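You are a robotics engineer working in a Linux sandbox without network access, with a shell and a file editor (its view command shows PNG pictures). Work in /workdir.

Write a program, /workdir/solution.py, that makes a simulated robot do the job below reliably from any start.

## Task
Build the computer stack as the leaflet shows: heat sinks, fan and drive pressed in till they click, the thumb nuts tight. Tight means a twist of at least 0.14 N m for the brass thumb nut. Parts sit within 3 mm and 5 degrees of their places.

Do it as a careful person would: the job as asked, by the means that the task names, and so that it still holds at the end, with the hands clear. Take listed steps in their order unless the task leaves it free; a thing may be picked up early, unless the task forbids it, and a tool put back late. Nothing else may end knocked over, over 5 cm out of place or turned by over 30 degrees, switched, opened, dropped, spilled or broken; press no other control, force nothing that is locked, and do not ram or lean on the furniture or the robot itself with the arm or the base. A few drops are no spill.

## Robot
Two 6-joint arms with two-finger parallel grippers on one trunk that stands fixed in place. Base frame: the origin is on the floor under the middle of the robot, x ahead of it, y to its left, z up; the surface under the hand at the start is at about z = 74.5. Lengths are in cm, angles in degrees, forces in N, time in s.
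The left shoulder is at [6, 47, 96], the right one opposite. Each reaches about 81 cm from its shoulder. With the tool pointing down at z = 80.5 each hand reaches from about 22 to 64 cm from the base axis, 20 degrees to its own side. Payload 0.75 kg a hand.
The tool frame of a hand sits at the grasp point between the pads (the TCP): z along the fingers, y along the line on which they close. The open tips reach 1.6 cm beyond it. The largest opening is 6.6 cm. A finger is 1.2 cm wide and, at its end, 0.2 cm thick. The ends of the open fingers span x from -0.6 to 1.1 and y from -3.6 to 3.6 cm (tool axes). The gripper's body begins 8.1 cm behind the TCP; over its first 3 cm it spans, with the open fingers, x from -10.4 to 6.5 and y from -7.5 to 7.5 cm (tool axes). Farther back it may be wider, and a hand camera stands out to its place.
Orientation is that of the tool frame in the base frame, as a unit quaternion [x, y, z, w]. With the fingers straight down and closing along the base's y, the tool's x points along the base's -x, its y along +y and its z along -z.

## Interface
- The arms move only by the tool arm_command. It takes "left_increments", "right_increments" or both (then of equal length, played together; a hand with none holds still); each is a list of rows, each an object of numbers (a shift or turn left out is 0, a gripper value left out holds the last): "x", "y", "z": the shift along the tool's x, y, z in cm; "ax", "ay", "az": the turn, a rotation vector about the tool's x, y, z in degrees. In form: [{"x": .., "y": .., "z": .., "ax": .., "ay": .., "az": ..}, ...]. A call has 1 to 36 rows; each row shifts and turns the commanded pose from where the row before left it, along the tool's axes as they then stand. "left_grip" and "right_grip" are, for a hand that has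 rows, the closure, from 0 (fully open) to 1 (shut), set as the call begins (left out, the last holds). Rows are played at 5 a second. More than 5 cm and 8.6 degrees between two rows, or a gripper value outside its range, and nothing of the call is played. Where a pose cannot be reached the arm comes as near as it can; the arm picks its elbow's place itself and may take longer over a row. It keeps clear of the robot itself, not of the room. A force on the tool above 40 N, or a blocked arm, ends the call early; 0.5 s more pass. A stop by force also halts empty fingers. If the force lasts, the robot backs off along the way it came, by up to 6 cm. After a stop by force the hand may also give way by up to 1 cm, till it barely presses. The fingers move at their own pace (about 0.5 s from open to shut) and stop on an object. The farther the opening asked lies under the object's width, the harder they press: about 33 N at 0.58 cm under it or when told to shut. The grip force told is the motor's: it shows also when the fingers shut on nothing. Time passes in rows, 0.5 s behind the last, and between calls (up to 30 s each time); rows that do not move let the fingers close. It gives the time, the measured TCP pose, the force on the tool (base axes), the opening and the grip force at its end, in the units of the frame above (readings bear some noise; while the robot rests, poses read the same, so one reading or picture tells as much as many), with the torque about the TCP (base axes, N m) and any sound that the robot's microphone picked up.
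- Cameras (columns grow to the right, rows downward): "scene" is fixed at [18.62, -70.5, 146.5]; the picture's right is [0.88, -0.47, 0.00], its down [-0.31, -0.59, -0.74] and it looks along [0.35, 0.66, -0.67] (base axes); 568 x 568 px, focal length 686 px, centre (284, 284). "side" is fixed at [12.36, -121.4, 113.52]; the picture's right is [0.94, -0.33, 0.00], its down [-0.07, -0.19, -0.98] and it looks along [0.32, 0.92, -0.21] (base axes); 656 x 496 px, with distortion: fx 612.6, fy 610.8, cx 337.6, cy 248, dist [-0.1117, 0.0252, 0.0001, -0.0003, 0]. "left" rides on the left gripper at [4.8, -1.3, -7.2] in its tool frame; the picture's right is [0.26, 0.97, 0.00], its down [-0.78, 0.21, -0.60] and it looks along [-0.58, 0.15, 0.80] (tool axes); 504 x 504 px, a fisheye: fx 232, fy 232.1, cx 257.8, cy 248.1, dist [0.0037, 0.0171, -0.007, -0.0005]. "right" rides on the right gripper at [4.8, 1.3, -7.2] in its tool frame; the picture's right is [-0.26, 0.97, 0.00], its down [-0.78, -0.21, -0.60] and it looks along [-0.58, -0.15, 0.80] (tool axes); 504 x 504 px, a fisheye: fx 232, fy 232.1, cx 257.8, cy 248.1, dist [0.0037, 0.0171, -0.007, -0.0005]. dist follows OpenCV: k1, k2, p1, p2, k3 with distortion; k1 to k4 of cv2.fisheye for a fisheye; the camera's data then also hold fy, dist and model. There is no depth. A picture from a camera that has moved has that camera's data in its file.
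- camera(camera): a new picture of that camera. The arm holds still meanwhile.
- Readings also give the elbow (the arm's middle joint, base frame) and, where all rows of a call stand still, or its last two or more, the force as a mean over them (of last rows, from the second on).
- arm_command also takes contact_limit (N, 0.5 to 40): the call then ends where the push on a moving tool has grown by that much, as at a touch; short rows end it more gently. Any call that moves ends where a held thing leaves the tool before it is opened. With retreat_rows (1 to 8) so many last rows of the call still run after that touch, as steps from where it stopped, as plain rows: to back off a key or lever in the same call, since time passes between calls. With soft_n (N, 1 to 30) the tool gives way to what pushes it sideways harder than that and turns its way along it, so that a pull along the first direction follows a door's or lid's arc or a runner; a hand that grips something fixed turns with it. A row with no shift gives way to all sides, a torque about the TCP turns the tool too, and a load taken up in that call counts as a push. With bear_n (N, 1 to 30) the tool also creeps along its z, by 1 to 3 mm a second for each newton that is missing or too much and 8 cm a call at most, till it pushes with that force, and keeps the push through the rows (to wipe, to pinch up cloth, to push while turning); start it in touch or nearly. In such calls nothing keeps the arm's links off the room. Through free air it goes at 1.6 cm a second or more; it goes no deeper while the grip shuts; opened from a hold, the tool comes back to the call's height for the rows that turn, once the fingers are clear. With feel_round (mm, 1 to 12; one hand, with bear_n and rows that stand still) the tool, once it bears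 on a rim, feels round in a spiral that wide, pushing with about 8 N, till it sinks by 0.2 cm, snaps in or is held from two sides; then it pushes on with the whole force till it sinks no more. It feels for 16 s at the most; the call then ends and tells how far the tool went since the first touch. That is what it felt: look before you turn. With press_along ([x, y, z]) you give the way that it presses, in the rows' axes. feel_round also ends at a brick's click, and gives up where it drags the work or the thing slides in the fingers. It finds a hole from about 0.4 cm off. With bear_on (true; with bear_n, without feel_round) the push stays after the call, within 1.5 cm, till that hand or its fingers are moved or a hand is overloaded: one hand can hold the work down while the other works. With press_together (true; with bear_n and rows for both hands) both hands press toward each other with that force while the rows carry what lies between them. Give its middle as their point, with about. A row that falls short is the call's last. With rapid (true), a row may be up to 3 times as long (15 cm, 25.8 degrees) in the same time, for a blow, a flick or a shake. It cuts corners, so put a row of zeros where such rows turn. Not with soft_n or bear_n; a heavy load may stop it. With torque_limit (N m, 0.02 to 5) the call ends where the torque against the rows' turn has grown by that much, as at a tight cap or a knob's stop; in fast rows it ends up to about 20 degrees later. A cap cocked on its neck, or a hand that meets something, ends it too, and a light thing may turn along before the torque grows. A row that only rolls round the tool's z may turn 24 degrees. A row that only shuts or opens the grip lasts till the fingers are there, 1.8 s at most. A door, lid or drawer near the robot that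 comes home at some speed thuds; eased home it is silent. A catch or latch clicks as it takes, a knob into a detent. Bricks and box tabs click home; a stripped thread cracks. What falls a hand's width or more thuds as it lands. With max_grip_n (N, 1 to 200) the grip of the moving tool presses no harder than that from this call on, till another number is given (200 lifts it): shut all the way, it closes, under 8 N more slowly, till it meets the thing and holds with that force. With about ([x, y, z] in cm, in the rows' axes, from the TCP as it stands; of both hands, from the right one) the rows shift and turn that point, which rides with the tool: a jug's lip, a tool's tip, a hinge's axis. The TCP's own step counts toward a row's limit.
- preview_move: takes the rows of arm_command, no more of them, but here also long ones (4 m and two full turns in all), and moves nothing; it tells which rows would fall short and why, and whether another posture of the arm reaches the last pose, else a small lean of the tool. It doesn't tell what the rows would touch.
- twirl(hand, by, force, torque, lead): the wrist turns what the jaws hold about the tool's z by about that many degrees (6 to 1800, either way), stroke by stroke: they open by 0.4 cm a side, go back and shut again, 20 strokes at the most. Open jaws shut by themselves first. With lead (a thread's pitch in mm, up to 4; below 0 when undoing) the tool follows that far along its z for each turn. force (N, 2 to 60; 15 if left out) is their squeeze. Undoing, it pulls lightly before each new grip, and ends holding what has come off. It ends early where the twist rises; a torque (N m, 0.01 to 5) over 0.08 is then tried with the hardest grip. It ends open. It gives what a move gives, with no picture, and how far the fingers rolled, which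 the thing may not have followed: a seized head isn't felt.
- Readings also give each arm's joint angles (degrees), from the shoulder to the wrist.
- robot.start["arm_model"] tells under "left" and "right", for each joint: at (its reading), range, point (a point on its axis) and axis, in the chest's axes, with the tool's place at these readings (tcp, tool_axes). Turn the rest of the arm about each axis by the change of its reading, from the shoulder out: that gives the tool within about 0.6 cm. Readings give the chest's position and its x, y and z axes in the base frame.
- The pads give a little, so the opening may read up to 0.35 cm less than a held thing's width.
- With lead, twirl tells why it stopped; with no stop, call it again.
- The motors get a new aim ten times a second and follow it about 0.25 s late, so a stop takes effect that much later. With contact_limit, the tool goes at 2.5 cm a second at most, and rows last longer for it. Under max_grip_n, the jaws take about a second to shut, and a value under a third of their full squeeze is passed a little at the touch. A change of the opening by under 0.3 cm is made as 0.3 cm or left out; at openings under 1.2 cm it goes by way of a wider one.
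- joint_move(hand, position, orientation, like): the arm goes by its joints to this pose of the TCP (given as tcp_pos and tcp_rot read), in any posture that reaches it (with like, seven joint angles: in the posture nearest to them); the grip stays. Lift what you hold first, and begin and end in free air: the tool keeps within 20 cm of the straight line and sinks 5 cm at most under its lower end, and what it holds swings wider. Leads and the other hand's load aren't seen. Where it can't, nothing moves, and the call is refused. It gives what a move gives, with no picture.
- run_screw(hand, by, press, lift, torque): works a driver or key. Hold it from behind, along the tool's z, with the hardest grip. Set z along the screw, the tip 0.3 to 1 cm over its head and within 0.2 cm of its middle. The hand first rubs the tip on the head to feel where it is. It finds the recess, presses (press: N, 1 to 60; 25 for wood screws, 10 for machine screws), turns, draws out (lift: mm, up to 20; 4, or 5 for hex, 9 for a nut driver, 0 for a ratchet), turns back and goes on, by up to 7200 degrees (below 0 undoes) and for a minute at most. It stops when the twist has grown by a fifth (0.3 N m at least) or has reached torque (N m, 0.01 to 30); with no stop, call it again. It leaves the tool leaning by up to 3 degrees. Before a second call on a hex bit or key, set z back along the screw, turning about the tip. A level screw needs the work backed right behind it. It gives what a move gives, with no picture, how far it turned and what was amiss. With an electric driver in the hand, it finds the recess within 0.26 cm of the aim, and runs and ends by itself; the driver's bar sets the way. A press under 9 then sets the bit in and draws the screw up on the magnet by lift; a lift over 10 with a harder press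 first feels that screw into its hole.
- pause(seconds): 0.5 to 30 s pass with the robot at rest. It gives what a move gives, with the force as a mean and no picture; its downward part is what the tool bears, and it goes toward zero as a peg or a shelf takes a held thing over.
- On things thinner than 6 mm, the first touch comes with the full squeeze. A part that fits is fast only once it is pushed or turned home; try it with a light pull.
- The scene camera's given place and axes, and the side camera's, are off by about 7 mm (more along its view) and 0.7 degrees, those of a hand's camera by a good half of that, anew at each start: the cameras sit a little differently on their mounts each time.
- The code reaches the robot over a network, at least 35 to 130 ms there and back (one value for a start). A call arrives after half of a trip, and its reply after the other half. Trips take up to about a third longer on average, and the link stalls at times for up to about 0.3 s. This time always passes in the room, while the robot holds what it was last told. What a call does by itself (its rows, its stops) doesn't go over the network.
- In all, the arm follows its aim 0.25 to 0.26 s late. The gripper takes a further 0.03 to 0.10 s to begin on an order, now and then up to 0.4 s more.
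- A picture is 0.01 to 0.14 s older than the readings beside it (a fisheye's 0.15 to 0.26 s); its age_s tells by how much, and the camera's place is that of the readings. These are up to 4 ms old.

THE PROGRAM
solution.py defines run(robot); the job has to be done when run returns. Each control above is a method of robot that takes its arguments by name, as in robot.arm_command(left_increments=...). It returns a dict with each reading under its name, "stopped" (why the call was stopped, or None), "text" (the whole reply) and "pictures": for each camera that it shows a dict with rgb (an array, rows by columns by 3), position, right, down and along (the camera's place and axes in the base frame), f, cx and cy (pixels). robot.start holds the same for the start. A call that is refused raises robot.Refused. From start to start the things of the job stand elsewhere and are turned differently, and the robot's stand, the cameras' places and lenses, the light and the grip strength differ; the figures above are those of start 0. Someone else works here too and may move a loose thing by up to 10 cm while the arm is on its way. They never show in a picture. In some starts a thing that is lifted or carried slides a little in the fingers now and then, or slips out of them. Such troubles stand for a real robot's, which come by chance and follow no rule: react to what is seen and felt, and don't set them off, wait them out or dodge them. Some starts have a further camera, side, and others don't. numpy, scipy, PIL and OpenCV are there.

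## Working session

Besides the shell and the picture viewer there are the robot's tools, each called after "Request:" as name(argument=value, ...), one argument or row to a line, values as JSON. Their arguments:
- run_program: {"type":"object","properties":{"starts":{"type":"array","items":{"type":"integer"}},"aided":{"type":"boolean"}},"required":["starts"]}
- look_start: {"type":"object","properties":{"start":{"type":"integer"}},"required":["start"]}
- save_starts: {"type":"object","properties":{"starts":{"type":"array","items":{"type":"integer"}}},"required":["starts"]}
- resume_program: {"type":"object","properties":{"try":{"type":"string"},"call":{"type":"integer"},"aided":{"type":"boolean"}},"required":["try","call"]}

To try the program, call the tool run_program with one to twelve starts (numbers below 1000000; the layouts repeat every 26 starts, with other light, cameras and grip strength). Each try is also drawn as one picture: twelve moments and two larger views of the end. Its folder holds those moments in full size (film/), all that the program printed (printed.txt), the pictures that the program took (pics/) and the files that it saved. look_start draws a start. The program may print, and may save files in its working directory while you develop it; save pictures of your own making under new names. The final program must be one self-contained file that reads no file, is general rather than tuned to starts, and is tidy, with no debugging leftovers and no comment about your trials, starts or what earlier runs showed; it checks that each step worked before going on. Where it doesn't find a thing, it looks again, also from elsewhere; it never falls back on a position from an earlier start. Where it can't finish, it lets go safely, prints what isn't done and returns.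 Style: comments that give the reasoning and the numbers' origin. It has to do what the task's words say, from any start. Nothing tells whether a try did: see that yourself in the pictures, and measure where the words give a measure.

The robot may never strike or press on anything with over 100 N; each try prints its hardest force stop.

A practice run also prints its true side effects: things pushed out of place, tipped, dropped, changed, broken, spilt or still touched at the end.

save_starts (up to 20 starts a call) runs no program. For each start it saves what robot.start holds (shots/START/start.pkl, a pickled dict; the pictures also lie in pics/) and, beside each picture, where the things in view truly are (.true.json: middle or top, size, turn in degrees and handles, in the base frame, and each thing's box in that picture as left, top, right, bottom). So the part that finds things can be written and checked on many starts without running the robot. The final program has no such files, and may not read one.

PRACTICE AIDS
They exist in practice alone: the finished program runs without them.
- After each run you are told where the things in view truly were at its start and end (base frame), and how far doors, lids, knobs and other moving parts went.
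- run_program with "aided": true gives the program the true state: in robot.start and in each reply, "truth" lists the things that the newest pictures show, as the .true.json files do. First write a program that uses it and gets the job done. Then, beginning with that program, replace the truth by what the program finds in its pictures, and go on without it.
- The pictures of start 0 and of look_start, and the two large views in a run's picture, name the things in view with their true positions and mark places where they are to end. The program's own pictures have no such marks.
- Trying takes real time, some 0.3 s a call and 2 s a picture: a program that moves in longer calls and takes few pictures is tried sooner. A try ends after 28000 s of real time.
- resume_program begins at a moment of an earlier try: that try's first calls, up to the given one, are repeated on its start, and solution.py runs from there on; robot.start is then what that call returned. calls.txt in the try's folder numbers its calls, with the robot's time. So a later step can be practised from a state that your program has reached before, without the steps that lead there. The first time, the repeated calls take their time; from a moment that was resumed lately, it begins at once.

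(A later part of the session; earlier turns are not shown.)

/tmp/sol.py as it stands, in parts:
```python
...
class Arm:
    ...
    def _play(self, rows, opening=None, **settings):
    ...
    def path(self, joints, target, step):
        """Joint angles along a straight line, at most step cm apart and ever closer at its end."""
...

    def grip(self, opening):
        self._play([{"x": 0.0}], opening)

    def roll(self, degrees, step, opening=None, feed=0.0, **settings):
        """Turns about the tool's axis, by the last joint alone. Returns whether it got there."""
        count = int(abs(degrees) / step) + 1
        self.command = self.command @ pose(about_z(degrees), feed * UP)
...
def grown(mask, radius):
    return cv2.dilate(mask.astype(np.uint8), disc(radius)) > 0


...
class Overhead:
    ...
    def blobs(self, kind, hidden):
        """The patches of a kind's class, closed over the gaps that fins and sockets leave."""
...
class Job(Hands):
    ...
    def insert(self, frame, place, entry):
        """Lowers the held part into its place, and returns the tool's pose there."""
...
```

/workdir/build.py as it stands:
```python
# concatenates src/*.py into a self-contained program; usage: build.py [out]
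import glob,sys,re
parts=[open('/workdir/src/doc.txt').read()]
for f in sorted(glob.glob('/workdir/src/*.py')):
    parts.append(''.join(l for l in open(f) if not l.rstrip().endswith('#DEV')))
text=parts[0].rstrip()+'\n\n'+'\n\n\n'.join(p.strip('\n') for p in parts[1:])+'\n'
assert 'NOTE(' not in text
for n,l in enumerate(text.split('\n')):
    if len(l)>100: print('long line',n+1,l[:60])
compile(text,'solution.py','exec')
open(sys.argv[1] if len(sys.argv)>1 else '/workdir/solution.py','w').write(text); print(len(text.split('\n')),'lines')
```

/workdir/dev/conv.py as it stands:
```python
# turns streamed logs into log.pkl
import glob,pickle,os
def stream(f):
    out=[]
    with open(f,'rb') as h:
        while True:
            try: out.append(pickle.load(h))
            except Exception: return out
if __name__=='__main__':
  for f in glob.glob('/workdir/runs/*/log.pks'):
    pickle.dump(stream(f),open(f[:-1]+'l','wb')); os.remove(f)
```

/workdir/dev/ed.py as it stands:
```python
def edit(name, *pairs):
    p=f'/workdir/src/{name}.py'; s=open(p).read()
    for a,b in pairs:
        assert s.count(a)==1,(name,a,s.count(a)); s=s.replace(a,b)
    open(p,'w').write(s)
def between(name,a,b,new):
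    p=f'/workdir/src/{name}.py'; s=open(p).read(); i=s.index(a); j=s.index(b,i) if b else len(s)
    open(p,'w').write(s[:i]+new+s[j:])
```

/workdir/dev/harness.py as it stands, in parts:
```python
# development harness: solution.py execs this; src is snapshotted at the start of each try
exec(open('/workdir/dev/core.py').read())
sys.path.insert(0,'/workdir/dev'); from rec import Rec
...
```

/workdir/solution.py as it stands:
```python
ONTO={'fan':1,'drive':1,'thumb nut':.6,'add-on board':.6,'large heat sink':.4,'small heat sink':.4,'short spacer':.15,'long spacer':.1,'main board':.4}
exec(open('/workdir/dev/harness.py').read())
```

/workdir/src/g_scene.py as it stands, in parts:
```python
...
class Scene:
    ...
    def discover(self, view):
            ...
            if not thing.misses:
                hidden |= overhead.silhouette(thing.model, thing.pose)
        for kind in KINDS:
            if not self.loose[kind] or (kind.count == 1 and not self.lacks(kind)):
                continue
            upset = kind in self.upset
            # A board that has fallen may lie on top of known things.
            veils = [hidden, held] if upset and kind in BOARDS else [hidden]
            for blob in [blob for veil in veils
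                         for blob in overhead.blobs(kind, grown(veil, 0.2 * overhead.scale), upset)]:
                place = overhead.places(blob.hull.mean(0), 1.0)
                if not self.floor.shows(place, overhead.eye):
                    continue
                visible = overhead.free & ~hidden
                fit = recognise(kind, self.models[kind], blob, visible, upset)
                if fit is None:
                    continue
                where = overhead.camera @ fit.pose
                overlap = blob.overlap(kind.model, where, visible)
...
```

```bash
cd /workdir && grep -E " (grasp|trouble|new|ring|closed|track long)" runs/041_start121/notes.txt | awk '$1<345' | grep -E "long" | cut -c1-150 | awk '$3=="new" || $3=="ring" || $1>296' | head -50
```

```text
32 t49 new long spacer sup 0.27 exp 63 sur 5 0.60 -142.23 [ 32.17 -18.13  75.55]
32 t49 new long spacer sup 0.83 exp 44 sur 1 0.64 -119.38 [28.33  2.91 74.48]
32 t49 ring long spacer 0.85
32 t49 new long spacer sup 0.52 exp 70 sur 6 0.47 -130.57 [52.65 24.89 75.07]
32 t49 new long spacer sup 0.52 exp 70 sur 12 0.00 66.54 [33.41 23.74 75.13]
32 t49 new long spacer sup 0.47 exp 60 sur 15 0.00 62.94 [33.7  23.82 75.53]
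32 t49 new long spacer sup 0.71 exp 70 sur 1 0.90 -146.26 [ 65.65 -21.8   74.42]
32 t49 ring long spacer 0.47
32 t49 new long spacer sup 0.80 exp 54 sur 1 0.84 -124.37 [ 52.   -10.48  74.49]
32 t49 ring long spacer 0.82
32 t49 new long spacer sup 0.75 exp 70 sur 1 0.88 -94.32 [59.55 -7.1  74.35]
32 t49 ring long spacer 0.97
32 t49 new long spacer sup 0.43 exp 66 sur 7 0.22 41.04 [47.69 25.69 75.41]
35 t74 new long spacer sup 0.49 exp 68 sur 2 0.76 37.41 [50.75 25.37 75.38]
37 t80 new long spacer sup 0.31 exp 59 sur 4 0.53 44.48 [37.76 19.27 75.29]
37 t80 new long spacer sup 0.38 exp 66 sur 2 0.56 44.76 [50.9  25.63 75.06]
40 t92 new long spacer sup 0.47 exp 60 sur 14 0.54 -24.38 [48.74 20.58 75.4 ]
40 t92 new long spacer sup 0.43 exp 66 sur 13 0.28 50.15 [50.01 25.89 75.13]
42 t98 new long spacer sup 0.34 exp 70 sur 7 0.49 76.31 [35.08 24.31 75.24]
44 t104 new long spacer sup 0.30 exp 67 sur 2 0.57 38.42 [62.56 22.31 75.09]
44 t104 new long spacer sup 0.39 exp 70 sur 4 0.62 50.10 [58.14 20.61 74.43]
44 t104 new long spacer sup 0.40 exp 70 sur 19 0.18 47.52 [50.14 25.89 75.13]
47 t116 new long spacer sup 0.41 exp 68 sur 5 0.51 41.45 [48.25 24.57 75.3 ]
105 t230 new long spacer sup 0.12 exp 68 sur 3 0.00 37.41 [37.36 -1.68 75.41]
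291 t538 new long spacer sup 0.48 exp 70 sur 8 0.49 -88.69 [50.95 25.   74.98]
291 t538 new long spacer sup 0.14 exp 68 sur 6 0.45 45.26 [48.42 26.43 75.35]
291 t538 new long spacer sup 0.59 exp 70 sur 5 0.84 -150.19 [ 65.07 -20.7   75.64]
291 t538 ring long spacer 0.97
291 t538 new long spacer sup 0.44 exp 70 sur 2 0.50 95.63 [56.04 17.3  75.2 ]
291 t538 new long spacer sup 0.54 exp 42 sur 10 0.00 78.82 [ 65.31 -20.45  75.72]
294 t564 new long spacer sup 0.40 exp 70 sur 24 0.33 50.56 [50.43 25.83 75.31]
296 t570 new long spacer sup 0.61 exp 59 sur 1 0.85 39.23 [51.06 25.44 75.27]
296 t570 ring long spacer 0.58
298 t577 track long spacer sup 0.47 exp 40 sur 1 True
298 t577 new long spacer sup 0.12 exp 67 sur 2 0.62 56.74 [51.38 23.53 75.34]
298 t577 new long spacer sup 0.40 exp 70 sur 4 0.63 40.03 [49.51 27.32 74.54]
300 t584 track long spacer sup 0.61 exp 60 sur 5 True
300 t584 new long spacer sup 0.51 exp 60 sur 1 0.80 37.98 [51.14 20.25 75.19]
300 t584 new long spacer sup 0.38 exp 60 sur 29 0.51 77.91 [48.3  22.43 74.92]
303 t596 track long spacer sup 0.50 exp 52 sur 1 True
303 t596 new long spacer sup 0.15 exp 60 sur 1 0.62 52.48 [48.17 23.24 75.18]
305 t599 track long spacer sup 0.49 exp 48 sur 0 True
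305 t599 grasp left long spacer [49.5  25.15 75.51] 36.78 5.00
313 t610 trouble the fingers missed the long spacer
315 t618 track long spacer sup 0.48 exp 53 sur 3 True
315 t618 grasp left long spacer [49.51 25.17 75.55] 36.78 5.00
323 t629 trouble the fingers missed the long spacer
325 t632 track long spacer sup 0.45 exp 49 sur 1 True
325 t632 grasp left long spacer [49.51 25.19 75.53] 37.38 15.00
333 t642 trouble the fingers missed the long spacer
```

```bash
cd /workdir && cat > /tmp/e.py <<'E'
import sys; sys.path.insert(0,'/workdir/dev')
from ed import *
edit('d_arm',("""    def grip(self, opening):
        self._play([{"x": 0.0}], opening)
""","""    def grip(self, opening):
        # A jolt at the first touch may stop the call, and that halts the fingers as well.
        for _ in range(3):
            if self._play([{"x": 0.0}], opening):
                return
"""))
edit('g_scene',("""            for blob in [blob for veil in veils
                         for blob in overhead.blobs(kind, grown(veil, 0.2 * overhead.scale), upset)]:
""","""            veils = [grown(veil, 0.2 * overhead.scale) for veil in veils]
            for blob in [blob for veil in veils for blob in overhead.blobs(kind, veil, upset)]:
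"""))
E
python /tmp/e.py; echo "exec(open('/workdir/dev/harness.py').read())" > solution.py; python build.py /tmp/sol.py; awk 'length>100' /tmp/sol.py | head; python -m pyflakes /tmp/sol.py 2>&1 | head; cp -r src /tmp/src_043
```

```text
2971 lines
python3.13: No module named pyflakes
```

Request:
run_program(
  starts=[145,146,147,148,149,150,151,152,153,154,155,156],
  aided=true,
)

```text
start 145: the program ran to its end; ended at 1868 s after 1098 calls; force stops 0; side effects: none; picture: runs/043_start145/film.png
truly, at the start (base frame, cm): stack frame middle [50.8, 26.3, 78.2], turned 103.0 degrees; main board middle [39.4, 29.8, 75.4], turned 94.0 degrees; add-on board middle [52.6, 43.9, 76.2], turned -80.0 degrees; vented top panel middle [61.6, 45.5, 75.8], turned -80.0 degrees; long spacer middle [38.5, -9.7, 76.0], turned 46.0 degrees; short spacer middle [59.8, 7.1, 75.6], turned -91.0 degrees; long spacer middle [42.5, -8.6, 76.0], turned -86.0 degrees; short spacer middle [44.9, 10.8, 75.6], turned 26.0 degrees; long spacer middle [28.4, -13.0, 76.0], turned 34.0 degrees; short spacer middle [41.4, -15.2, 75.6], turned 108.0 degrees; long spacer middle [50.0, 2.0, 76.6], turned 58.0 degrees; short spacer middle [28.9, -1.5, 75.6], turned -173.0 degrees; large heat sink middle [53.5, 11.4, 75.3], turned -40.0 degrees; small heat sink middle [42.4, 3.5, 75.2], turned 40.0 degrees; small fan middle [36.9, 6.6, 75.1], turned 135.0 degrees; finned drive middle [30.1, 26.6, 75.1], turned -74.0 degrees
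truly, at the end (base frame, cm): stack frame middle [51.6, 28.6, 78.2], turned 58.0 degrees; main board middle [51.6, 28.5, 77.1], turned 57.0 degrees; add-on board middle [51.6, 28.5, 79.1], turned 57.0 degrees; vented top panel middle [51.6, 28.6, 81.1], turned -123.0 degrees; long spacer middle [46.7, 25.0, 77.1], turned -33.0 degrees; short spacer middle [52.8, 34.5, 79.8], turned 26.0 degrees; long spacer middle [56.4, 32.1, 77.1], turned -2.0 degrees; short spacer middle [56.5, 32.1, 79.8], turned 129.0 degrees; long spacer middle [50.5, 22.6, 77.1], turned 7.0 degrees; short spacer middle [46.8, 25.0, 79.8], turned 24.0 degrees; long spacer middle [52.7, 34.4, 77.1], turned -150.0 degrees; short spacer middle [50.5, 22.7, 79.8], turned 26.0 degrees; large heat sink middle [50.3, 28.2, 77.3], turned 147.0 degrees; small heat sink middle [53.2, 31.3, 77.2], turned 57.0 degrees; small fan middle [50.4, 26.6, 79.4], turned 147.0 degrees; finned drive middle [53.1, 30.8, 79.4], turned 57.0 degrees
short spacer: the short spacer isn't where it was
thumb nut: the frame isn't where it was
thumb nut: the thumb nut isn't where it was
thumb nut: the thumb nut isn't where it was
thumb nut: the thumb nut isn't where it was
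calls 1099 sim 1868 real 2305 cpu 285 mem 290

start 146: the program ran to its end; ended at 1830 s after 1026 calls; force stops 0; side effects: none; picture: runs/043_start146/film.png
truly, at the start (base frame, cm): stack frame middle [57.1, 7.4, 78.2], turned -64.0 degrees; main board middle [40.3, 17.4, 75.4], turned -146.0 degrees; add-on board middle [45.8, 32.3, 76.2], turned -83.0 degrees; vented top panel middle [54.9, 33.4, 75.8], turned -83.0 degrees; long spacer middle [48.4, -3.8, 76.0], turned 60.0 degrees; short spacer middle [34.4, -7.3, 75.6], turned -136.0 degrees; long spacer middle [40.7, -28.2, 76.0], turned 154.0 degrees; short spacer middle [39.2, 3.0, 75.6], turned 131.0 degrees; long spacer middle [59.6, -28.1, 76.0], turned 61.0 degrees; short spacer middle [63.2, -23.1, 75.6], turned -172.0 degrees; long spacer middle [57.8, -18.0, 76.0], turned 7.0 degrees; short spacer middle [60.5, -14.0, 75.6], turned 32.0 degrees; large heat sink middle [42.4, -22.6, 75.3], turned -156.0 degrees; small heat sink middle [30.6, 0.9, 75.2], turned -43.0 degrees; small fan middle [28.9, 16.3, 75.1], turned -163.0 degrees; finned drive middle [36.8, 22.6, 75.1], turned -117.0 degrees
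truly, at the end (base frame, cm): stack frame middle [41.4, 13.8, 78.2], turned -59.0 degrees; main board middle [41.4, 13.8, 77.1], turned -59.0 degrees; add-on board middle [41.4, 13.7, 79.1], turned -59.0 degrees; vented top panel middle [41.4, 13.7, 81.1], turned -59.0 degrees; long spacer middle [46.2, 10.2, 77.1], turned 90.0 degrees; short spacer middle [42.5, 7.8, 79.8], turned -166.0 degrees; long spacer middle [36.7, 17.4, 77.1], turned 44.0 degrees; short spacer middle [36.7, 17.4, 79.8], turned -31.0 degrees; long spacer middle [42.5, 7.9, 77.1], turned 107.0 degrees; short spacer middle [46.2, 10.1, 79.8], turned -134.0 degrees; long spacer middle [40.4, 19.7, 77.1], turned -159.0 degrees; short spacer middle [40.5, 19.7, 79.8], turned -162.0 degrees; large heat sink middle [41.7, 15.1, 77.3], turned -149.0 degrees; small heat sink middle [43.2, 11.1, 77.2], turned -149.0 degrees; small fan middle [40.3, 15.7, 79.4], turned 121.0 degrees; finned drive middle [42.8, 11.4, 79.4], turned 121.0 degrees
drive: the drive has slid in the fingers
calls 1027 sim 1830 real 2297 cpu 303 mem 262

start 147: the program ran to its end; ended at 2139 s after 1171 calls; force stops 0; side effects: none; picture: runs/043_start147/film.png
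truly, at the start (base frame, cm): stack frame middle [47.2, 8.6, 78.2], turned -168.0 degrees; main board middle [33.3, 21.3, 76.6], turned 158.0 degrees; add-on board middle [45.3, 23.2, 76.2], turned -86.0 degrees; vented top panel middle [54.5, 23.8, 75.8], turned -86.0 degrees; long spacer middle [27.4, 3.2, 76.0], turned -76.0 degrees; short spacer middle [43.5, -14.4, 75.6], turned 121.0 degrees; long spacer middle [66.3, -21.4, 76.0], turned -179.0 degrees; short spacer middle [58.2, 4.3, 75.6], turned 122.0 degrees; long spacer middle [52.7, -10.1, 76.0], turned 141.0 degrees; short spacer middle [29.5, -12.1, 75.6], turned 159.0 degrees; long spacer middle [60.2, -6.6, 76.0], turned 32.0 degrees; short spacer middle [56.3, -20.5, 75.6], turned 144.0 degrees; large heat sink middle [45.9, -8.9, 75.3], turned 155.0 degrees; small heat sink middle [40.7, 0.4, 75.2], turned 58.0 degrees; small fan middle [31.2, -20.5, 75.1], turned -1.0 degrees; finned drive middle [39.9, -5.4, 75.1], turned -130.0 degrees
truly, at the end (base frame, cm): stack frame middle [39.9, 11.0, 78.2], turned 175.0 degrees; main board middle [39.9, 11.0, 77.1], turned 175.0 degrees; add-on board middle [39.8, 11.0, 79.1], turned 175.0 degrees; vented top panel middle [39.8, 11.0, 81.1], turned 175.0 degrees; long spacer middle [45.6, 12.7, 77.1], turned -156.0 degrees; short spacer middle [45.2, 8.4, 79.8], turned 175.0 degrees; long spacer middle [34.1, 9.3, 77.1], turned 148.0 degrees; short spacer middle [34.5, 13.7, 79.8], turned -77.0 degrees; long spacer middle [34.5, 13.7, 77.1], turned 0.0 degrees; short spacer middle [45.6, 12.7, 79.8], turned -116.0 degrees; long spacer middle [45.3, 8.3, 77.1], turned 27.0 degrees; short spacer middle [34.1, 9.3, 79.8], turned 51.0 degrees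; large heat sink middle [40.8, 9.9, 77.3], turned 175.0 degrees; small heat sink middle [36.6, 11.1, 77.2], turned 175.0 degrees; small fan middle [42.1, 10.8, 79.4], turned 85.0 degrees; finned drive middle [37.1, 11.3, 79.4], turned 175.0 degrees
calls 1172 sim 2139 real 2524 cpu 333 mem 325

start 148: the program ran to its end; ended at 2159 s after 1080 calls; force stops 1, the hardest at 40 N; side effects: none; picture: runs/043_start148/film.png
truly, at the start (base frame, cm): stack frame middle [56.0, 0.8, 78.2], turned -80.0 degrees; main board middle [54.8, 18.6, 76.0], turned 93.0 degrees; add-on board middle [39.2, 18.6, 76.2], turned -90.0 degrees; vented top panel middle [48.4, 18.5, 75.8], turned -90.0 degrees; long spacer middle [42.1, -7.8, 76.0], turned 125.0 degrees; short spacer middle [58.1, -18.4, 75.6], turned 65.0 degrees; long spacer middle [34.2, -13.9, 76.0], turned 82.0 degrees; short spacer middle [37.7, -19.8, 75.6], turned -129.0 degrees; long spacer middle [60.1, -21.9, 76.0], turned 121.0 degrees; short spacer middle [36.3, -10.4, 75.6], turned 87.0 degrees; long spacer middle [44.8, 3.4, 76.0], turned 60.0 degrees; short spacer middle [46.4, -21.6, 76.2], turned 24.0 degrees; large heat sink middle [34.7, -27.7, 75.3], turned 60.0 degrees; small heat sink middle [49.2, -32.6, 75.2], turned 90.0 degrees; small fan middle [29.9, -6.9, 75.1], turned 175.0 degrees; finned drive middle [41.2, -1.5, 75.1], turned -130.0 degrees
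truly, at the end (base frame, cm): stack frame middle [34.8, 2.8, 78.2], turned -144.0 degrees; main board middle [34.8, 2.8, 77.1], turned -144.0 degrees; add-on board middle [34.8, 2.8, 79.1], turned -144.0 degrees; vented top panel middle [34.7, 2.8, 81.1], turned -144.0 degrees; long spacer middle [29.0, 1.3, 77.1], turned -42.0 degrees; short spacer middle [40.6, 4.3, 79.8], turned -174.0 degrees; long spacer middle [31.5, -2.2, 77.1], turned 29.0 degrees; short spacer middle [31.5, -2.2, 79.9], turned -151.0 degrees; long spacer middle [40.6, 4.3, 77.1], turned -129.0 degrees; short spacer middle [38.0, 7.9, 79.8], turned -103.0 degrees; long spacer middle [38.1, 7.8, 77.1], turned 156.0 degrees; short spacer middle [28.9, 1.4, 79.9], turned -18.0 degrees; large heat sink middle [36.2, 2.5, 77.3], turned 36.0 degrees; small heat sink middle [32.3, 0.8, 77.2], turned -54.0 degrees; small fan middle [36.7, 4.2, 79.4], turned 36.0 degrees; finned drive middle [32.6, 1.2, 79.4], turned 36.0 degrees
main board: the thumb nut slipped out of the fingers
small heat sink: the small heat sink isn't where it was
thumb nut: the thumb nut has slid in the fingers
thumb nut: the thumb nut has slid in the fingers
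thumb nut: the thumb nut has slid in the fingers
thumb nut: the thumb nut has slid in the fingers
thumb nut: the thumb nut slipped out of the fingers
thumb nut: the thumb nut has slid in the fingers
thumb nut: the thumb nut has slid in the fingers
thumb nut: the thumb nut has slid in the fingers
thumb nut: the thumb nut has slid in the fingers
thumb nut: the thumb nut has slid in the fingers
not done: thumb nut, thumb nut, thumb nut
calls 1081 sim 2159 real 2558 cpu 535 mem 295

start 149: the program ran to its end; ended at 2088 s after 1105 calls; force stops 0; side effects: none; picture: runs/043_start149/film.png
truly, at the start (base frame, cm): stack frame middle [41.2, 17.3, 78.2], turned -127.0 degrees; main board middle [47.8, 30.4, 76.4], turned -2.0 degrees; add-on board middle [40.0, 43.5, 76.2], turned -85.0 degrees; vented top panel middle [49.2, 44.4, 75.8], turned -85.0 degrees; long spacer middle [48.9, -3.6, 76.6], turned 79.0 degrees; short spacer middle [54.7, -7.2, 75.2], turned -81.0 degrees; long spacer middle [38.9, -5.0, 76.0], turned -164.0 degrees; short spacer middle [32.7, -13.4, 75.6], turned -136.0 degrees; long spacer middle [56.9, -11.9, 76.0], turned -126.0 degrees; short spacer middle [56.0, 16.3, 75.6], turned -80.0 degrees; long spacer middle [37.2, -0.1, 76.0], turned 83.0 degrees; short spacer middle [55.0, 21.8, 75.6], turned 91.0 degrees; large heat sink middle [33.1, 29.1, 75.3], turned 30.0 degrees; small heat sink middle [28.9, -13.8, 75.2], turned -48.0 degrees; small fan middle [55.5, 29.5, 75.1], turned 44.0 degrees; finned drive middle [45.5, 31.6, 75.1], turned -79.0 degrees
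truly, at the end (base frame, cm): stack frame middle [40.5, 17.9, 78.2], turned -157.0 degrees; main board middle [40.4, 17.9, 77.1], turned -157.0 degrees; add-on board middle [40.5, 17.9, 79.1], turned -156.0 degrees; vented top panel middle [40.4, 17.9, 81.1], turned -157.0 degrees; long spacer middle [46.4, 18.1, 77.1], turned 152.0 degrees; short spacer middle [36.1, 13.6, 79.8], turned 85.0 degrees; long spacer middle [34.4, 17.7, 77.1], turned 71.0 degrees; short spacer middle [46.4, 18.1, 79.8], turned -80.0 degrees; long spacer middle [36.1, 13.6, 77.1], turned -179.0 degrees; short spacer middle [34.4, 17.7, 79.8], turned 35.0 degrees; long spacer middle [44.7, 22.2, 77.1], turned 169.0 degrees; short spacer middle [44.7, 22.1, 79.8], turned -129.0 degrees; large heat sink middle [41.7, 17.3, 77.3], turned 113.0 degrees; small heat sink middle [37.6, 16.4, 77.2], turned 23.0 degrees; small fan middle [42.6, 18.8, 79.4], turned -66.0 degrees; finned drive middle [38.0, 16.8, 79.4], turned -156.0 degrees
thumb nut: the thumb nut slipped out of the fingers
thumb nut: the thumb nut slipped out of the fingers
thumb nut: the thumb nut slipped out of the fingers
calls 1106 sim 2088 real 2466 cpu 320 mem 314

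start 150: the program ran to its end; ended at 2061 s after 1181 calls; force stops 0; side effects: none; picture: runs/043_start150/film.png
truly, at the start (base frame, cm): stack frame middle [51.1, 2.6, 78.2], turned -95.0 degrees; main board middle [30.8, 26.0, 76.6], turned 7.0 degrees; add-on board middle [41.3, 22.3, 76.2], turned -89.0 degrees; vented top panel middle [50.5, 22.5, 75.8], turned -89.0 degrees; long spacer middle [58.5, 11.5, 76.0], turned 180.0 degrees; short spacer middle [29.1, -24.8, 75.6], turned 66.0 degrees; long spacer middle [38.6, -26.0, 76.0], turned -149.0 degrees; short spacer middle [67.4, -29.4, 75.6], turned -140.0 degrees; long spacer middle [35.9, -13.8, 76.0], turned 151.0 degrees; short spacer middle [44.9, -8.1, 75.6], turned 169.0 degrees; long spacer middle [64.7, -24.6, 76.0], turned 156.0 degrees; short spacer middle [30.8, -9.2, 75.6], turned 46.0 degrees; large heat sink middle [42.5, -3.4, 75.3], turned -11.0 degrees; small heat sink middle [62.5, -3.2, 75.2], turned -160.0 degrees; small fan middle [42.1, 10.5, 75.1], turned 4.0 degrees; finned drive middle [30.4, 10.2, 75.1], turned 102.0 degrees
truly, at the end (base frame, cm): stack frame middle [37.2, 10.8, 78.2], turned -70.0 degrees; main board middle [37.2, 10.8, 77.1], turned -69.0 degrees; add-on board middle [37.2, 10.8, 79.1], turned -70.0 degrees; vented top panel middle [37.1, 10.7, 81.1], turned 110.0 degrees; long spacer middle [37.3, 16.8, 77.1], turned -115.0 degrees; short spacer middle [37.0, 4.8, 79.8], turned 51.0 degrees; long spacer middle [37.1, 4.7, 77.1], turned -142.0 degrees; short spacer middle [41.1, 6.3, 79.8], turned -6.0 degrees; long spacer middle [33.1, 15.3, 77.1], turned -23.0 degrees; short spacer middle [37.3, 16.8, 79.8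], turned -39.0 degrees; long spacer middle [41.1, 6.3, 77.1], turned -163.0 degrees; short spacer middle [33.2, 15.3, 79.8], turned -130.0 degrees; large heat sink middle [37.7, 12.1, 77.3], turned 111.0 degrees; small heat sink middle [38.5, 7.8, 77.2], turned 110.0 degrees; small fan middle [36.4, 13.0, 79.4], turned 110.0 degrees; finned drive middle [38.1, 8.3, 79.4], turned 110.0 degrees
calls 1182 sim 2061 real 2506 cpu 311 mem 264

start 151: the program ran to its end; ended at 1815 s after 1034 calls; force stops 0; side effects: none; picture: runs/043_start151/film.png
truly, at the start (base frame, cm): stack frame middle [47.5, 13.3, 78.2], turned -98.0 degrees; main board middle [33.2, 41.8, 75.4], turned 178.0 degrees; add-on board middle [46.4, 33.5, 76.2], turned -90.0 degrees; vented top panel middle [55.6, 33.6, 75.8], turned -90.0 degrees; long spacer middle [61.2, 9.0, 76.0], turned 35.0 degrees; short spacer middle [35.5, -22.4, 75.6], turned -159.0 degrees; long spacer middle [60.7, -15.1, 76.0], turned 35.0 degrees; short spacer middle [63.0, -18.6, 75.6], turned -16.0 degrees; long spacer middle [32.9, -5.8, 76.0], turned -36.0 degrees; short spacer middle [30.3, -11.9, 75.6], turned -151.0 degrees; long spacer middle [46.3, 2.0, 76.0], turned 61.0 degrees; short spacer middle [35.7, -18.7, 75.6], turned 8.0 degrees; large heat sink middle [31.0, 17.5, 75.3], turned -165.0 degrees; small heat sink middle [53.5, -23.8, 75.2], turned 4.0 degrees; small fan middle [37.0, 16.5, 75.1], turned -101.0 degrees; finned drive middle [61.1, 13.7, 75.1], turned 77.0 degrees
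truly, at the end (base frame, cm): stack frame middle [42.6, 18.4, 78.2], turned -164.0 degrees; main board middle [42.5, 18.3, 77.1], turned -164.0 degrees; add-on board middle [42.5, 18.4, 79.1], turned -164.0 degrees; vented top panel middle [42.5, 18.4, 81.1], turned -164.0 degrees; long spacer middle [37.8, 14.7, 77.1], turned -101.0 degrees; short spacer middle [48.6, 17.9, 79.8], turned -91.0 degrees; long spacer middle [48.5, 17.8, 77.1], turned 98.0 degrees; short spacer middle [37.8, 14.7, 79.8], turned -89.0 degrees; long spacer middle [47.4, 22.1, 77.1], turned 44.0 degrees; short spacer middle [47.3, 22.0, 79.8], turned -63.0 degrees; long spacer middle [36.6, 18.9, 77.1], turned -105.0 degrees; short spacer middle [36.5, 19.0, 79.8], turned -99.0 degrees; large heat sink middle [43.8, 17.7, 77.3], turned 106.0 degrees; small heat sink middle [39.5, 17.2, 77.2], turned 106.0 degrees; small fan middle [44.8, 19.1, 79.4], turned 106.0 degrees; finned drive middle [40.0, 17.7, 79.4], turned 16.0 degrees
long spacer: the long spacer has slid in the fingers
thumb nut: the frame isn't where it was
calls 1035 sim 1815 real 2187 cpu 258 mem 261

start 152: the program ran to its end; ended at 1802 s after 1042 calls; force stops 0; side effects: none; picture: runs/043_start152/film.png
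truly, at the start (base frame, cm): stack frame middle [52.5, 15.8, 78.2], turned -114.0 degrees; main board middle [39.0, 43.2, 76.2], turned 97.0 degrees; add-on board middle [50.7, 37.6, 76.2], turned -94.0 degrees; vented top panel middle [59.9, 36.9, 75.8], turned -94.0 degrees; long spacer middle [41.4, -24.5, 76.0], turned 154.0 degrees; short spacer middle [28.6, 5.3, 75.6], turned 75.0 degrees; long spacer middle [47.2, -5.3, 76.6], turned 41.0 degrees; short spacer middle [33.8, -25.8, 75.6], turned 26.0 degrees; long spacer middle [49.0, 4.1, 76.0], turned 75.0 degrees; short spacer middle [63.9, 2.2, 75.6], turned -162.0 degrees; long spacer middle [40.5, -21.2, 76.0], turned 78.0 degrees; short spacer middle [63.4, -14.2, 75.6], turned 143.0 degrees; large heat sink middle [40.0, 26.6, 75.3], turned -40.0 degrees; small heat sink middle [39.2, -5.5, 75.2], turned -126.0 degrees; small fan middle [41.2, 8.4, 75.1], turned 53.0 degrees; finned drive middle [59.6, 0.2, 75.1], turned -17.0 degrees
truly, at the end (base frame, cm): stack frame middle [48.4, 21.8, 78.2], turned -178.0 degrees; main board middle [48.4, 21.8, 77.1], turned -178.0 degrees; add-on board middle [48.4, 21.7, 79.1], turned -178.0 degrees; vented top panel middle [48.4, 21.8, 81.1], turned -178.0 degrees; long spacer middle [54.0, 24.1, 77.1], turned -115.0 degrees; short spacer middle [53.9, 24.2, 79.8], turned -79.0 degrees; long spacer middle [54.0, 19.8, 77.1], turned 87.0 degrees; short spacer middle [42.7, 23.9, 79.8], turned -101.0 degrees; long spacer middle [42.9, 19.4, 77.1], turned -41.0 degrees; short spacer middle [42.8, 19.4, 79.8], turned 52.0 degrees; long spacer middle [42.8, 23.8, 77.1], turned -32.0 degrees; short spacer middle [54.0, 19.8, 79.8], turned -174.0 degrees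; large heat sink middle [49.5, 20.8, 77.3], turned 2.0 degrees; small heat sink middle [45.3, 21.5, 77.2], turned 92.0 degrees; small fan middle [50.7, 21.8, 79.4], turned -178.0 degrees; finned drive middle [45.7, 21.7, 79.4], turned -178.0 degrees
main board: the short spacer can't be reached
calls 1043 sim 1802 real 2261 cpu 250 mem 257

start 153: the program ran to its end; ended at 1715 s after 970 calls; force stops 0; side effects: none; picture: runs/043_start153/film.png
truly, at the start (base frame, cm): stack frame middle [40.3, 19.0, 78.2], turned 80.0 degrees; main board middle [38.0, 35.1, 76.6], turned -91.0 degrees; add-on board middle [46.8, 40.8, 76.2], turned -75.0 degrees; vented top panel middle [55.6, 43.2, 75.8], turned -75.0 degrees; long spacer middle [57.0, 9.2, 76.0], turned 40.0 degrees; short spacer middle [53.0, 25.9, 75.6], turned 66.0 degrees; long spacer middle [32.4, 7.0, 76.0], turned 46.0 degrees; short spacer middle [49.1, -9.2, 76.2], turned 19.0 degrees; long spacer middle [48.3, -18.8, 76.0], turned 67.0 degrees; short spacer middle [29.6, -2.4, 75.6], turned 66.0 degrees; long spacer middle [53.2, 0.6, 76.0], turned -117.0 degrees; short spacer middle [57.1, -8.3, 75.6], turned 114.0 degrees; large heat sink middle [49.1, 10.8, 75.3], turned 79.0 degrees; small heat sink middle [33.0, -12.6, 75.2], turned 69.0 degrees; small fan middle [34.4, -7.7, 75.1], turned 167.0 degrees; finned drive middle [28.1, -12.6, 75.1], turned -75.0 degrees
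truly, at the end (base frame, cm): stack frame middle [40.0, 19.4, 78.2], turned 61.0 degrees; main board middle [40.0, 19.4, 77.1], turned 61.0 degrees; add-on board middle [40.0, 19.4, 79.1], turned 61.0 degrees; vented top panel middle [40.0, 19.4, 81.1], turned -119.0 degrees; long spacer middle [35.4, 15.6, 77.1], turned -81.0 degrees; short spacer middle [39.3, 13.4, 79.8], turned -119.0 degrees; long spacer middle [39.2, 13.5, 77.1], turned -13.0 degrees; short spacer middle [35.4, 15.6, 79.8], turned 96.0 degrees; long spacer middle [44.6, 23.2, 77.1], turned 174.0 degrees; short spacer middle [44.7, 23.3, 79.8], turned -156.0 degrees; long spacer middle [40.8, 25.4, 77.1], turned -12.0 degrees; short spacer middle [40.8, 25.4, 79.8], turned -93.0 degrees; large heat sink middle [38.6, 19.0, 77.3], turned 151.0 degrees; small heat sink middle [41.4, 22.3, 77.2], turned 61.0 degrees; small fan middle [38.9, 17.4, 79.4], turned -119.0 degrees; finned drive middle [41.3, 21.8, 79.4], turned 61.0 degrees
drive: the drive can't be reached
drive: the short spacer was in the way
thumb nut: the thumb nut slipped out of the fingers
calls 971 sim 1715 real 2128 cpu 245 mem 276

start 154: the program ran to its end; ended at 1830 s after 1034 calls; force stops 0; side effects: none; picture: runs/043_start154/film.png
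truly, at the start (base frame, cm): stack frame middle [49.5, 10.0, 78.2], turned -90.0 degrees; main board middle [35.7, 41.1, 75.4], turned 129.0 degrees; add-on board middle [48.4, 29.1, 76.2], turned -80.0 degrees; vented top panel middle [57.5, 30.6, 75.8], turned -80.0 degrees; long spacer middle [43.0, -2.5, 76.0], turned -110.0 degrees; short spacer middle [54.0, -23.7, 75.6], turned 112.0 degrees; long spacer middle [38.7, -10.7, 76.0], turned -15.0 degrees; short spacer middle [33.1, -19.3, 75.6], turned 94.0 degrees; long spacer middle [60.9, 9.6, 76.0], turned -85.0 degrees; short spacer middle [58.8, -11.6, 75.6], turned 150.0 degrees; long spacer middle [58.6, -20.0, 76.0], turned 36.0 degrees; short spacer middle [59.8, 3.5, 75.6], turned 107.0 degrees; large heat sink middle [31.1, 10.4, 75.3], turned -9.0 degrees; small heat sink middle [47.6, -1.2, 75.2], turned 111.0 degrees; small fan middle [61.8, 16.9, 75.1], turned -177.0 degrees; finned drive middle [36.5, 4.0, 75.1], turned 159.0 degrees
truly, at the end (base frame, cm): stack frame middle [44.4, 12.9, 78.2], turned -135.0 degrees; main board middle [44.4, 12.9, 77.1], turned -136.0 degrees; add-on board middle [44.3, 12.9, 79.1], turned -135.0 degrees; vented top panel middle [44.4, 13.0, 81.1], turned -136.0 degrees; long spacer middle [38.8, 10.5, 77.1], turned 165.0 degrees; short spacer middle [38.8, 10.5, 79.8], turned 48.0 degrees; long spacer middle [49.8, 15.2, 77.1], turned 61.0 degrees; short spacer middle [46.8, 18.4, 79.8], turned -133.0 degrees; long spacer middle [42.0, 7.4, 77.1], turned -177.0 degrees; short spacer middle [49.8, 15.3, 79.8], turned -121.0 degrees; long spacer middle [46.7, 18.4, 77.1], turned -167.0 degrees; short spacer middle [41.9, 7.5, 79.8], turned 15.0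 degrees; large heat sink middle [45.8, 12.9, 77.3], turned -136.0 degrees; small heat sink middle [42.2, 10.5, 77.2], turned -136.0 degrees; small fan middle [45.9, 14.5, 79.4], turned -135.0 degrees; finned drive middle [42.4, 11.0, 79.4], turned -135.0 degrees
calls 1035 sim 1830 real 2251 cpu 281 mem 261

start 155: the program ran to its end; ended at 2068 s after 1134 calls; force stops 0; side effects: none; picture: runs/043_start155/film.png
truly, at the start (base frame, cm): stack frame middle [54.4, 6.5, 78.2], turned -68.0 degrees; main board middle [36.1, 23.7, 76.3], turned -59.0 degrees; add-on board middle [47.3, 27.5, 76.2], turned -92.0 degrees; vented top panel middle [56.5, 27.1, 75.8], turned -92.0 degrees; long spacer middle [39.6, 6.1, 76.0], turned -170.0 degrees; short spacer middle [63.3, -10.4, 75.6], turned -105.0 degrees; long spacer middle [61.8, -15.9, 76.0], turned -144.0 degrees; short spacer middle [34.0, -25.7, 75.6], turned -100.0 degrees; long spacer middle [40.0, 9.7, 76.0], turned -165.0 degrees; short spacer middle [39.6, 14.3, 75.6], turned -79.0 degrees; long spacer middle [51.4, -28.7, 76.0], turned 106.0 degrees; short spacer middle [40.0, -5.1, 75.6], turned -129.0 degrees; large heat sink middle [37.8, -21.0, 75.3], turned 59.0 degrees; small heat sink middle [49.8, -6.2, 75.2], turned 147.0 degrees; small fan middle [36.8, 40.3, 75.1], turned -62.0 degrees; finned drive middle [31.9, -0.7, 75.1], turned 179.0 degrees
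truly, at the end (base frame, cm): stack frame middle [37.9, 11.2, 78.2], turned -54.0 degrees; main board middle [37.9, 11.2, 77.1], turned -54.0 degrees; add-on board middle [37.9, 11.2, 79.1], turned -54.0 degrees; vented top panel middle [37.9, 11.2, 81.1], turned 126.0 degrees; long spacer middle [39.4, 5.3, 77.1], turned -64.0 degrees; short spacer middle [36.4, 17.0, 79.8], turned 23.0 degrees; long spacer middle [42.9, 8.0, 77.1], turned -93.0 degrees; short spacer middle [32.8, 14.4, 79.8], turned 134.0 degrees; long spacer middle [32.8, 14.4, 77.1], turned 81.0 degrees; short spacer middle [42.9, 7.9, 79.8], turned -50.0 degrees; long spacer middle [36.3, 17.0, 77.1], turned -25.0 degrees; short spacer middle [39.4, 5.4, 79.8], turned -154.0 degrees; large heat sink middle [38.1, 12.6, 77.3], turned -144.0 degrees; small heat sink middle [40.0, 8.7, 77.2], turned -54.0 degrees; small fan middle [36.5, 13.1, 79.4], turned 36.0 degrees; finned drive middle [39.5, 9.0, 79.4], turned -54.0 degrees
short spacer: the short spacer isn't where it was
calls 1135 sim 2068 real 2428 cpu 317 mem 261

start 156: the program ran to its end; ended at 1828 s after 1030 calls; force stops 0; side effects: none; picture: runs/043_start156/film.png
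truly, at the start (base frame, cm): stack frame middle [50.8, -1.0, 78.2], turned -80.0 degrees; main board middle [32.6, 3.1, 75.4], turned 6.0 degrees; add-on board middle [51.2, 26.5, 76.2], turned -98.0 degrees; vented top panel middle [60.4, 25.3, 75.8], turned -98.0 degrees; long spacer middle [61.3, 11.9, 76.0], turned -70.0 degrees; short spacer middle [40.1, -28.4, 75.6], turned 113.0 degrees; long spacer middle [60.8, 1.7, 76.0], turned -64.0 degrees; short spacer middle [39.0, 11.3, 75.6], turned 70.0 degrees; long spacer middle [62.5, -7.7, 76.0], turned -110.0 degrees; short spacer middle [58.2, -27.9, 75.6], turned -86.0 degrees; long spacer middle [62.2, -28.0, 76.0], turned 24.0 degrees; short spacer middle [58.5, -23.2, 75.6], turned 0.0 degrees; large heat sink middle [29.5, -10.9, 75.3], turned -12.0 degrees; small heat sink middle [39.6, -34.0, 75.2], turned 66.0 degrees; small fan middle [44.6, 14.5, 75.1], turned 41.0 degrees; finned drive middle [40.0, -3.8, 75.1], turned 65.0 degrees
truly, at the end (base frame, cm): stack frame middle [42.0, 13.3, 78.2], turned -64.0 degrees; main board middle [42.0, 13.3, 77.1], turned -64.0 degrees; add-on board middle [42.0, 13.3, 79.1], turned -64.0 degrees; vented top panel middle [42.0, 13.2, 81.1], turned -64.0 degrees; long spacer middle [37.6, 17.3, 77.1], turned 120.0 degrees; short spacer middle [42.4, 7.3, 79.8], turned 119.0 degrees; long spacer middle [41.5, 19.3, 77.1], turned 39.0 degrees; short spacer middle [37.6, 17.4, 79.8], turned -103.0 degrees; long spacer middle [42.5, 7.3, 77.1], turned -144.0 degrees; short spacer middle [46.4, 9.2, 79.8], turned -59.0 degrees; long spacer middle [46.3, 9.3, 77.1], turned 65.0 degrees; short spacer middle [41.5, 19.3, 79.8], turned 161.0 degrees; large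 heat sink middle [42.5, 14.6, 77.3], turned -64.0 degrees; small heat sink middle [43.6, 10.5, 77.2], turned -154.0 degrees; small fan middle [41.0, 15.3, 79.4], turned 26.0 degrees; finned drive middle [43.2, 10.8, 79.4], turned -64.0 degrees
main board: the main board isn't where it was
long spacer: the long spacer isn't where it was
drive: the drive has slid in the fingers
calls 1031 sim 1828 real 2279 cpu 291 mem 259
```

```bash
cd /workdir; python dev/conv.py 2>&1 | tail -1; grep -E " (grasp|rest|trouble|step|closed|seat|load|flipped|new) " runs/043_start148/notes.txt | awk '$1>800' | grep -v "new [ls][oh]" | cut -c1-150 | head -70; grep -B3 -A2 "passed its limit" runs/043_start148/notes.txt | cut -c1-160
```

```text
802 t1577 load thumb nut sup 0.90 exp 22 sur 0 [-0.01 -0.    0.01][ 0.  -0.1 -0. ] [ 0.47 -0.03  2.21]
802 t1577 rest right thumb nut [28.   8.5 74.5] 1.95
811 t1599 grasp left thumb nut [27.94  8.46 75.1 ] 0.00 0.00
815 t1610 closed 1.78 1.90 [-0.05 -0.05  0.01][ 0.  -0.2 -0. ] True
817 t1611 load thumb nut sup 0.47 exp 22 sur 0 [-0.02  0.02  0.02][ 0.1 -0.  -0. ] [0.22 0.02 2.14]
817 t1611 seat thumb nut 0.40
819 t1618 load thumb nut sup 0.24 exp 22 sur 0 [-0.04  0.03 -0.01][ 0.1  0.1 -0. ] [0.19 0.04 2.13]
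819 t1618 trouble the thumb nut has slid in the fingers
821 t1622 load thumb nut sup 0.76 exp 22 sur 1 [-0.14  0.04  0.26][ 0.3 -0.3  0. ] [0.07 0.04 2.39]
821 t1622 rest left thumb nut [46.   8.5 74.5] 0.01
829 t1636 grasp left thumb nut [46.25  8.47 75.1 ] 0.00 0.00
833 t1645 closed 1.78 1.90 [0.05 0.12 0.04][-0.4  0.1 -0. ] True
835 t1646 load thumb nut sup 0.75 exp 22 sur 1 [-0.05  0.06  0.24][ 0.6 -0.6  0. ] [-0.07  0.04  2.39]
837 t1653 seat thumb nut 0.37
839 t1660 load thumb nut sup 0.19 exp 22 sur 0 [-0. -0. -0.][-0.  0. -0.] [-0.07  0.04  2.39]
839 t1660 trouble the thumb nut has slid in the fingers
841 t1664 load thumb nut sup 0.72 exp 23 sur 0 [-0.02  0.    0.02][0.  0.1 0. ] [-0.08  0.04  2.41]
841 t1664 rest left thumb nut [46.   8.5 74.5] 0.01
849 t1678 grasp left thumb nut [45.96  8.67 75.1 ] 0.00 0.00
853 t1686 closed 1.76 1.90 [ 0.07  0.05 -0.04][-0.1 -0.1  0.1] True
855 t1688 load thumb nut sup 0.76 exp 22 sur 1 [-0.05  0.05  0.21][ 0.3 -0.8  0. ] [-0.04  0.04  2.51]
855 t1688 seat thumb nut 0.15
857 t1691 load thumb nut sup 0.19 exp 21 sur 0 [-0.01  0.01 -0.  ][0. 0. 0.] [-0.04  0.05  2.51]
857 t1691 trouble the thumb nut has slid in the fingers
859 t1696 load thumb nut sup 0.73 exp 22 sur 0 [-0.02  0.01  0.02][-0.   0.1  0. ] [-0.05  0.05  2.52]
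859 t1696 rest left thumb nut [46.   8.5 74.5] 0.00
892 t1777 grasp left thumb nut [46.06  8.52 75.09] 0.00 0.01
896 t1786 closed 1.74 1.90 [ 0.16 -0.12  0.34][-0.   0.1  0. ] True
898 t1787 load thumb nut sup 0.58 exp 22 sur 1 [-0.07  0.04  0.2 ][0.6 0.1 0. ] [-0.13  0.02  1.96]
898 t1787 seat thumb nut 0.47
900 t1795 load thumb nut sup 0.30 exp 22 sur 0 [-0.01  0.01  0.  ][0.  0.1 0. ] [-0.14  0.03  1.96]
900 t1795 trouble the thumb nut has slid in the fingers
902 t1799 load thumb nut sup 0.74 exp 22 sur 1 [-0.08  0.02  0.22][ 0.2  0.5 -0. ] [-0.2   0.04  2.18]
902 t1799 rest left thumb nut [46.   8.5 74.5] 0.02
910 t1814 grasp left thumb nut [46.3   8.43 75.1 ] 0.00 0.00
914 t1823 closed 1.75 1.90 [0.06 0.16 0.06][-0.5  0.2 -0. ] True
916 t1824 load thumb nut sup 0.79 exp 22 sur 1 [-0.12  0.06  0.28][ 0.6 -0.1  0. ] [-0.05  0.03  2.27]
919 t1829 trouble the thumb nut slipped out of the fingers
921 t1833 new thumb nut sup 0.34 exp 29 sur 0 0.74 37.37 [51.55  2.23 75.36]
923 t1836 new thumb nut sup 0.52 exp 40 sur 0 0.73 37.28 [51.92  1.7  74.44]
925 t1844 new thumb nut sup 0.62 exp 40 sur 0 0.87 37.17 [51.94  1.65 74.4 ]
927 t1852 flipped thumb nut [0. 0. 1.] [-0. -0. -1.]
930 t1867 grasp right thumb nut [52.01  1.68 75.09] 10.06 37.00
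934 t1873 closed 1.75 1.90 [0.15 0.12 0.  ][-0.2  0.5 -0.1] True
936 t1874 load thumb nut sup 0.57 exp 28 sur 2 [ 0.1  -0.02  0.05][0.  0.4 0. ] [ 0.57 -0.02  0.87]
939 t1888 load thumb nut sup 0.37 exp 28 sur 2 [ 0.13 -0.05  0.02][0.6 6.1 0.3] [ 0.79 -0.07  0.83]
939 t1888 rest right thumb nut [47.5   6.4  75.45] 20.06
948 t1906 grasp right thumb nut [46.22 -8.25 75.07] 8.52 8.01
952 t1914 closed 1.79 1.90 [-0.01 -0.01  0.01][ 0. -0. -0.] True
954 t1915 load thumb nut sup 0.80 exp 21 sur 1 [-0.04 -0.02  0.04][-0.2  0.4  0. ] [ 0.44 -0.02  2.08]
956 t1920 load thumb nut sup 0.83 exp 21 sur 0 [-0.02 -0.01  0.04][-0.1  0.2  0. ] [ 0.43 -0.03  2.12]
956 t1920 rest right thumb nut [28.   8.5 74.5] 1.72
965 t1940 grasp left thumb nut [28.18  8.57 75.1 ] 0.00 0.00
969 t1950 closed 1.75 1.90 [-0.05 -0.08 -0.02][ 0.  -0.2  0.1] True
971 t1952 load thumb nut sup 0.50 exp 20 sur 0 [-0.04  0.02  0.01][ 0.1  0.2 -0. ] [0.09 0.02 2.06]
971 t1952 seat thumb nut 0.40
973 t1958 load thumb nut sup 0.15 exp 20 sur 0 [-0.03  0.01  0.  ][ 0.   0.1 -0. ] [0.07 0.03 2.06]
973 t1958 trouble the thumb nut has slid in the fingers
975 t1963 load thumb nut sup 0.73 exp 22 sur 1 [-0.15  0.04  0.26][ 0.5  0.1 -0. ] [-0.06  0.04  2.32]
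975 t1963 rest left thumb nut [29.5 28.  74.5] 0.02
983 t1975 grasp left thumb nut [29.6  28.11 75.1 ] 0.00 0.00
987 t1981 closed 1.75 1.90 [-0.01  0.07 -0.03][-0.1 -0.  -0. ] True
989 t1983 load thumb nut sup 0.70 exp 22 sur 2 [-0.14  0.07  0.32][ 0.8  0.2 -0. ] [-0.08  0.04  2.32]
989 t1983 seat thumb nut 0.16
991 t1987 load thumb nut sup 0.25 exp 22 sur 0 [-0.02 -0.   -0.01][-0.  0.  0.] [-0.09  0.04  2.31]
991 t1987 trouble the thumb nut has slid in the fingers
993 t1992 load thumb nut sup 0.74 exp 22 sur 0 [-0.02  0.    0.01][ 0.  0. -0.] [-0.1   0.04  2.34]
993 t1992 rest left thumb nut [29.5 28.  74.5] 0.01
1026 t2069 grasp left thumb nut [29.49 28.23 75.1 ] 0.00 0.01
1030 t2074 closed 1.74 1.90 [-0.01  0.01  0.01][0.2 0.  0.1] True
109 t280 move right [ 0.1  -0.06 -0.2 ] 0.00 [9.3, 9.5, -2.8] 2.60
110 t281 move right [-0.    0.05 -0.01] 0.00 [1.5, 1.2, 2.5] 2.60
111 t283 move right [0.05 0.05 0.04] 0.00 [-0.3, 1.3, 2.5] 2.60
112 t284 call arm_command stopped in row 1 (right hand): the force on the tool passed its limit at 40 N (the readings are from after the stop); the commanded po
113 t285 closed 1.26 1.40 [ 0.12  0.24 -0.  ][-0.3  0.3 -0.1] True
114 t286 move right [ 0.05 -0.13 -0.35] 0.00 [4.2, 5.1, -5.5] 1.26
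```

```bash
cd /workdir && ls runs/043_start148/fits | grep -E "^0(8[0-9][0-9]|9[0-9][0-9])_load" | head -30; python - <<'E'
import cv2,glob,numpy as np
fs=[f for f in sorted(glob.glob('/workdir/runs/043_start148/fits/*_load_thumbnut.jpg')) if int(f.split('/')[-1][:4]) in (817,819,821,835,839,857,900,973)]
ims=[cv2.imread(f) for f in fs]
cv2.imwrite('/workdir/v/a.png',np.vstack([np.hstack(ims[:4]),np.hstack(ims[4:8])]))
E
grep -n "def inspect" -A32 src/e_map.py | cut -d- -f2- | tail -18
```

```text
0800_load_thumbnut.jpg
0802_load_thumbnut.jpg
0817_load_thumbnut.jpg
0819_load_thumbnut.jpg
0821_load_thumbnut.jpg
0835_load_thumbnut.jpg
0839_load_thumbnut.jpg
0841_load_thumbnut.jpg
0855_load_thumbnut.jpg
0857_load_thumbnut.jpg
0859_load_thumbnut.jpg
0898_load_thumbnut.jpg
0900_load_thumbnut.jpg
0902_load_thumbnut.jpg
0916_load_thumbnut.jpg
0936_load_thumbnut.jpg
0939_load_thumbnut.jpg
0954_load_thumbnut.jpg
0956_load_thumbnut.jpg
0971_load_thumbnut.jpg
0973_load_thumbnut.jpg
0975_load_thumbnut.jpg
0989_load_thumbnut.jpg
0991_load_thumbnut.jpg
0993_load_thumbnut.jpg
        if best.support > 0.33:
            self.pose = found
        return best.support > 0.33


class Map:
    """Twelve unknowns for each arm (joint offsets, camera mount) and six for each thing."""

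    def __init__(self, arms):
        self.arms, self.things = list(arms), []
        # The fingers fix the camera's mount to 0.2 mm at their tips, but less well its turn.
        own = block_diag(np.diag(OFFSET_DOUBT ** 2), spread(0.02, 0.25))
        self.covariance = block_diag(*[own] * len(self.arms))

    def _slot(self, thing):
        first = 12 * len(self.arms) + 6 * self.things.index(thing)
        return slice(first, first + 6)
Traceback (most recent call last):
  File "<stdin>", line 4, in <module>
ValueError: all the input array dimensions except for the concatenation axis must match exactly, but along dimension 1, the array at index 0 has size 1075 and the array at index 1 has size 1062
```

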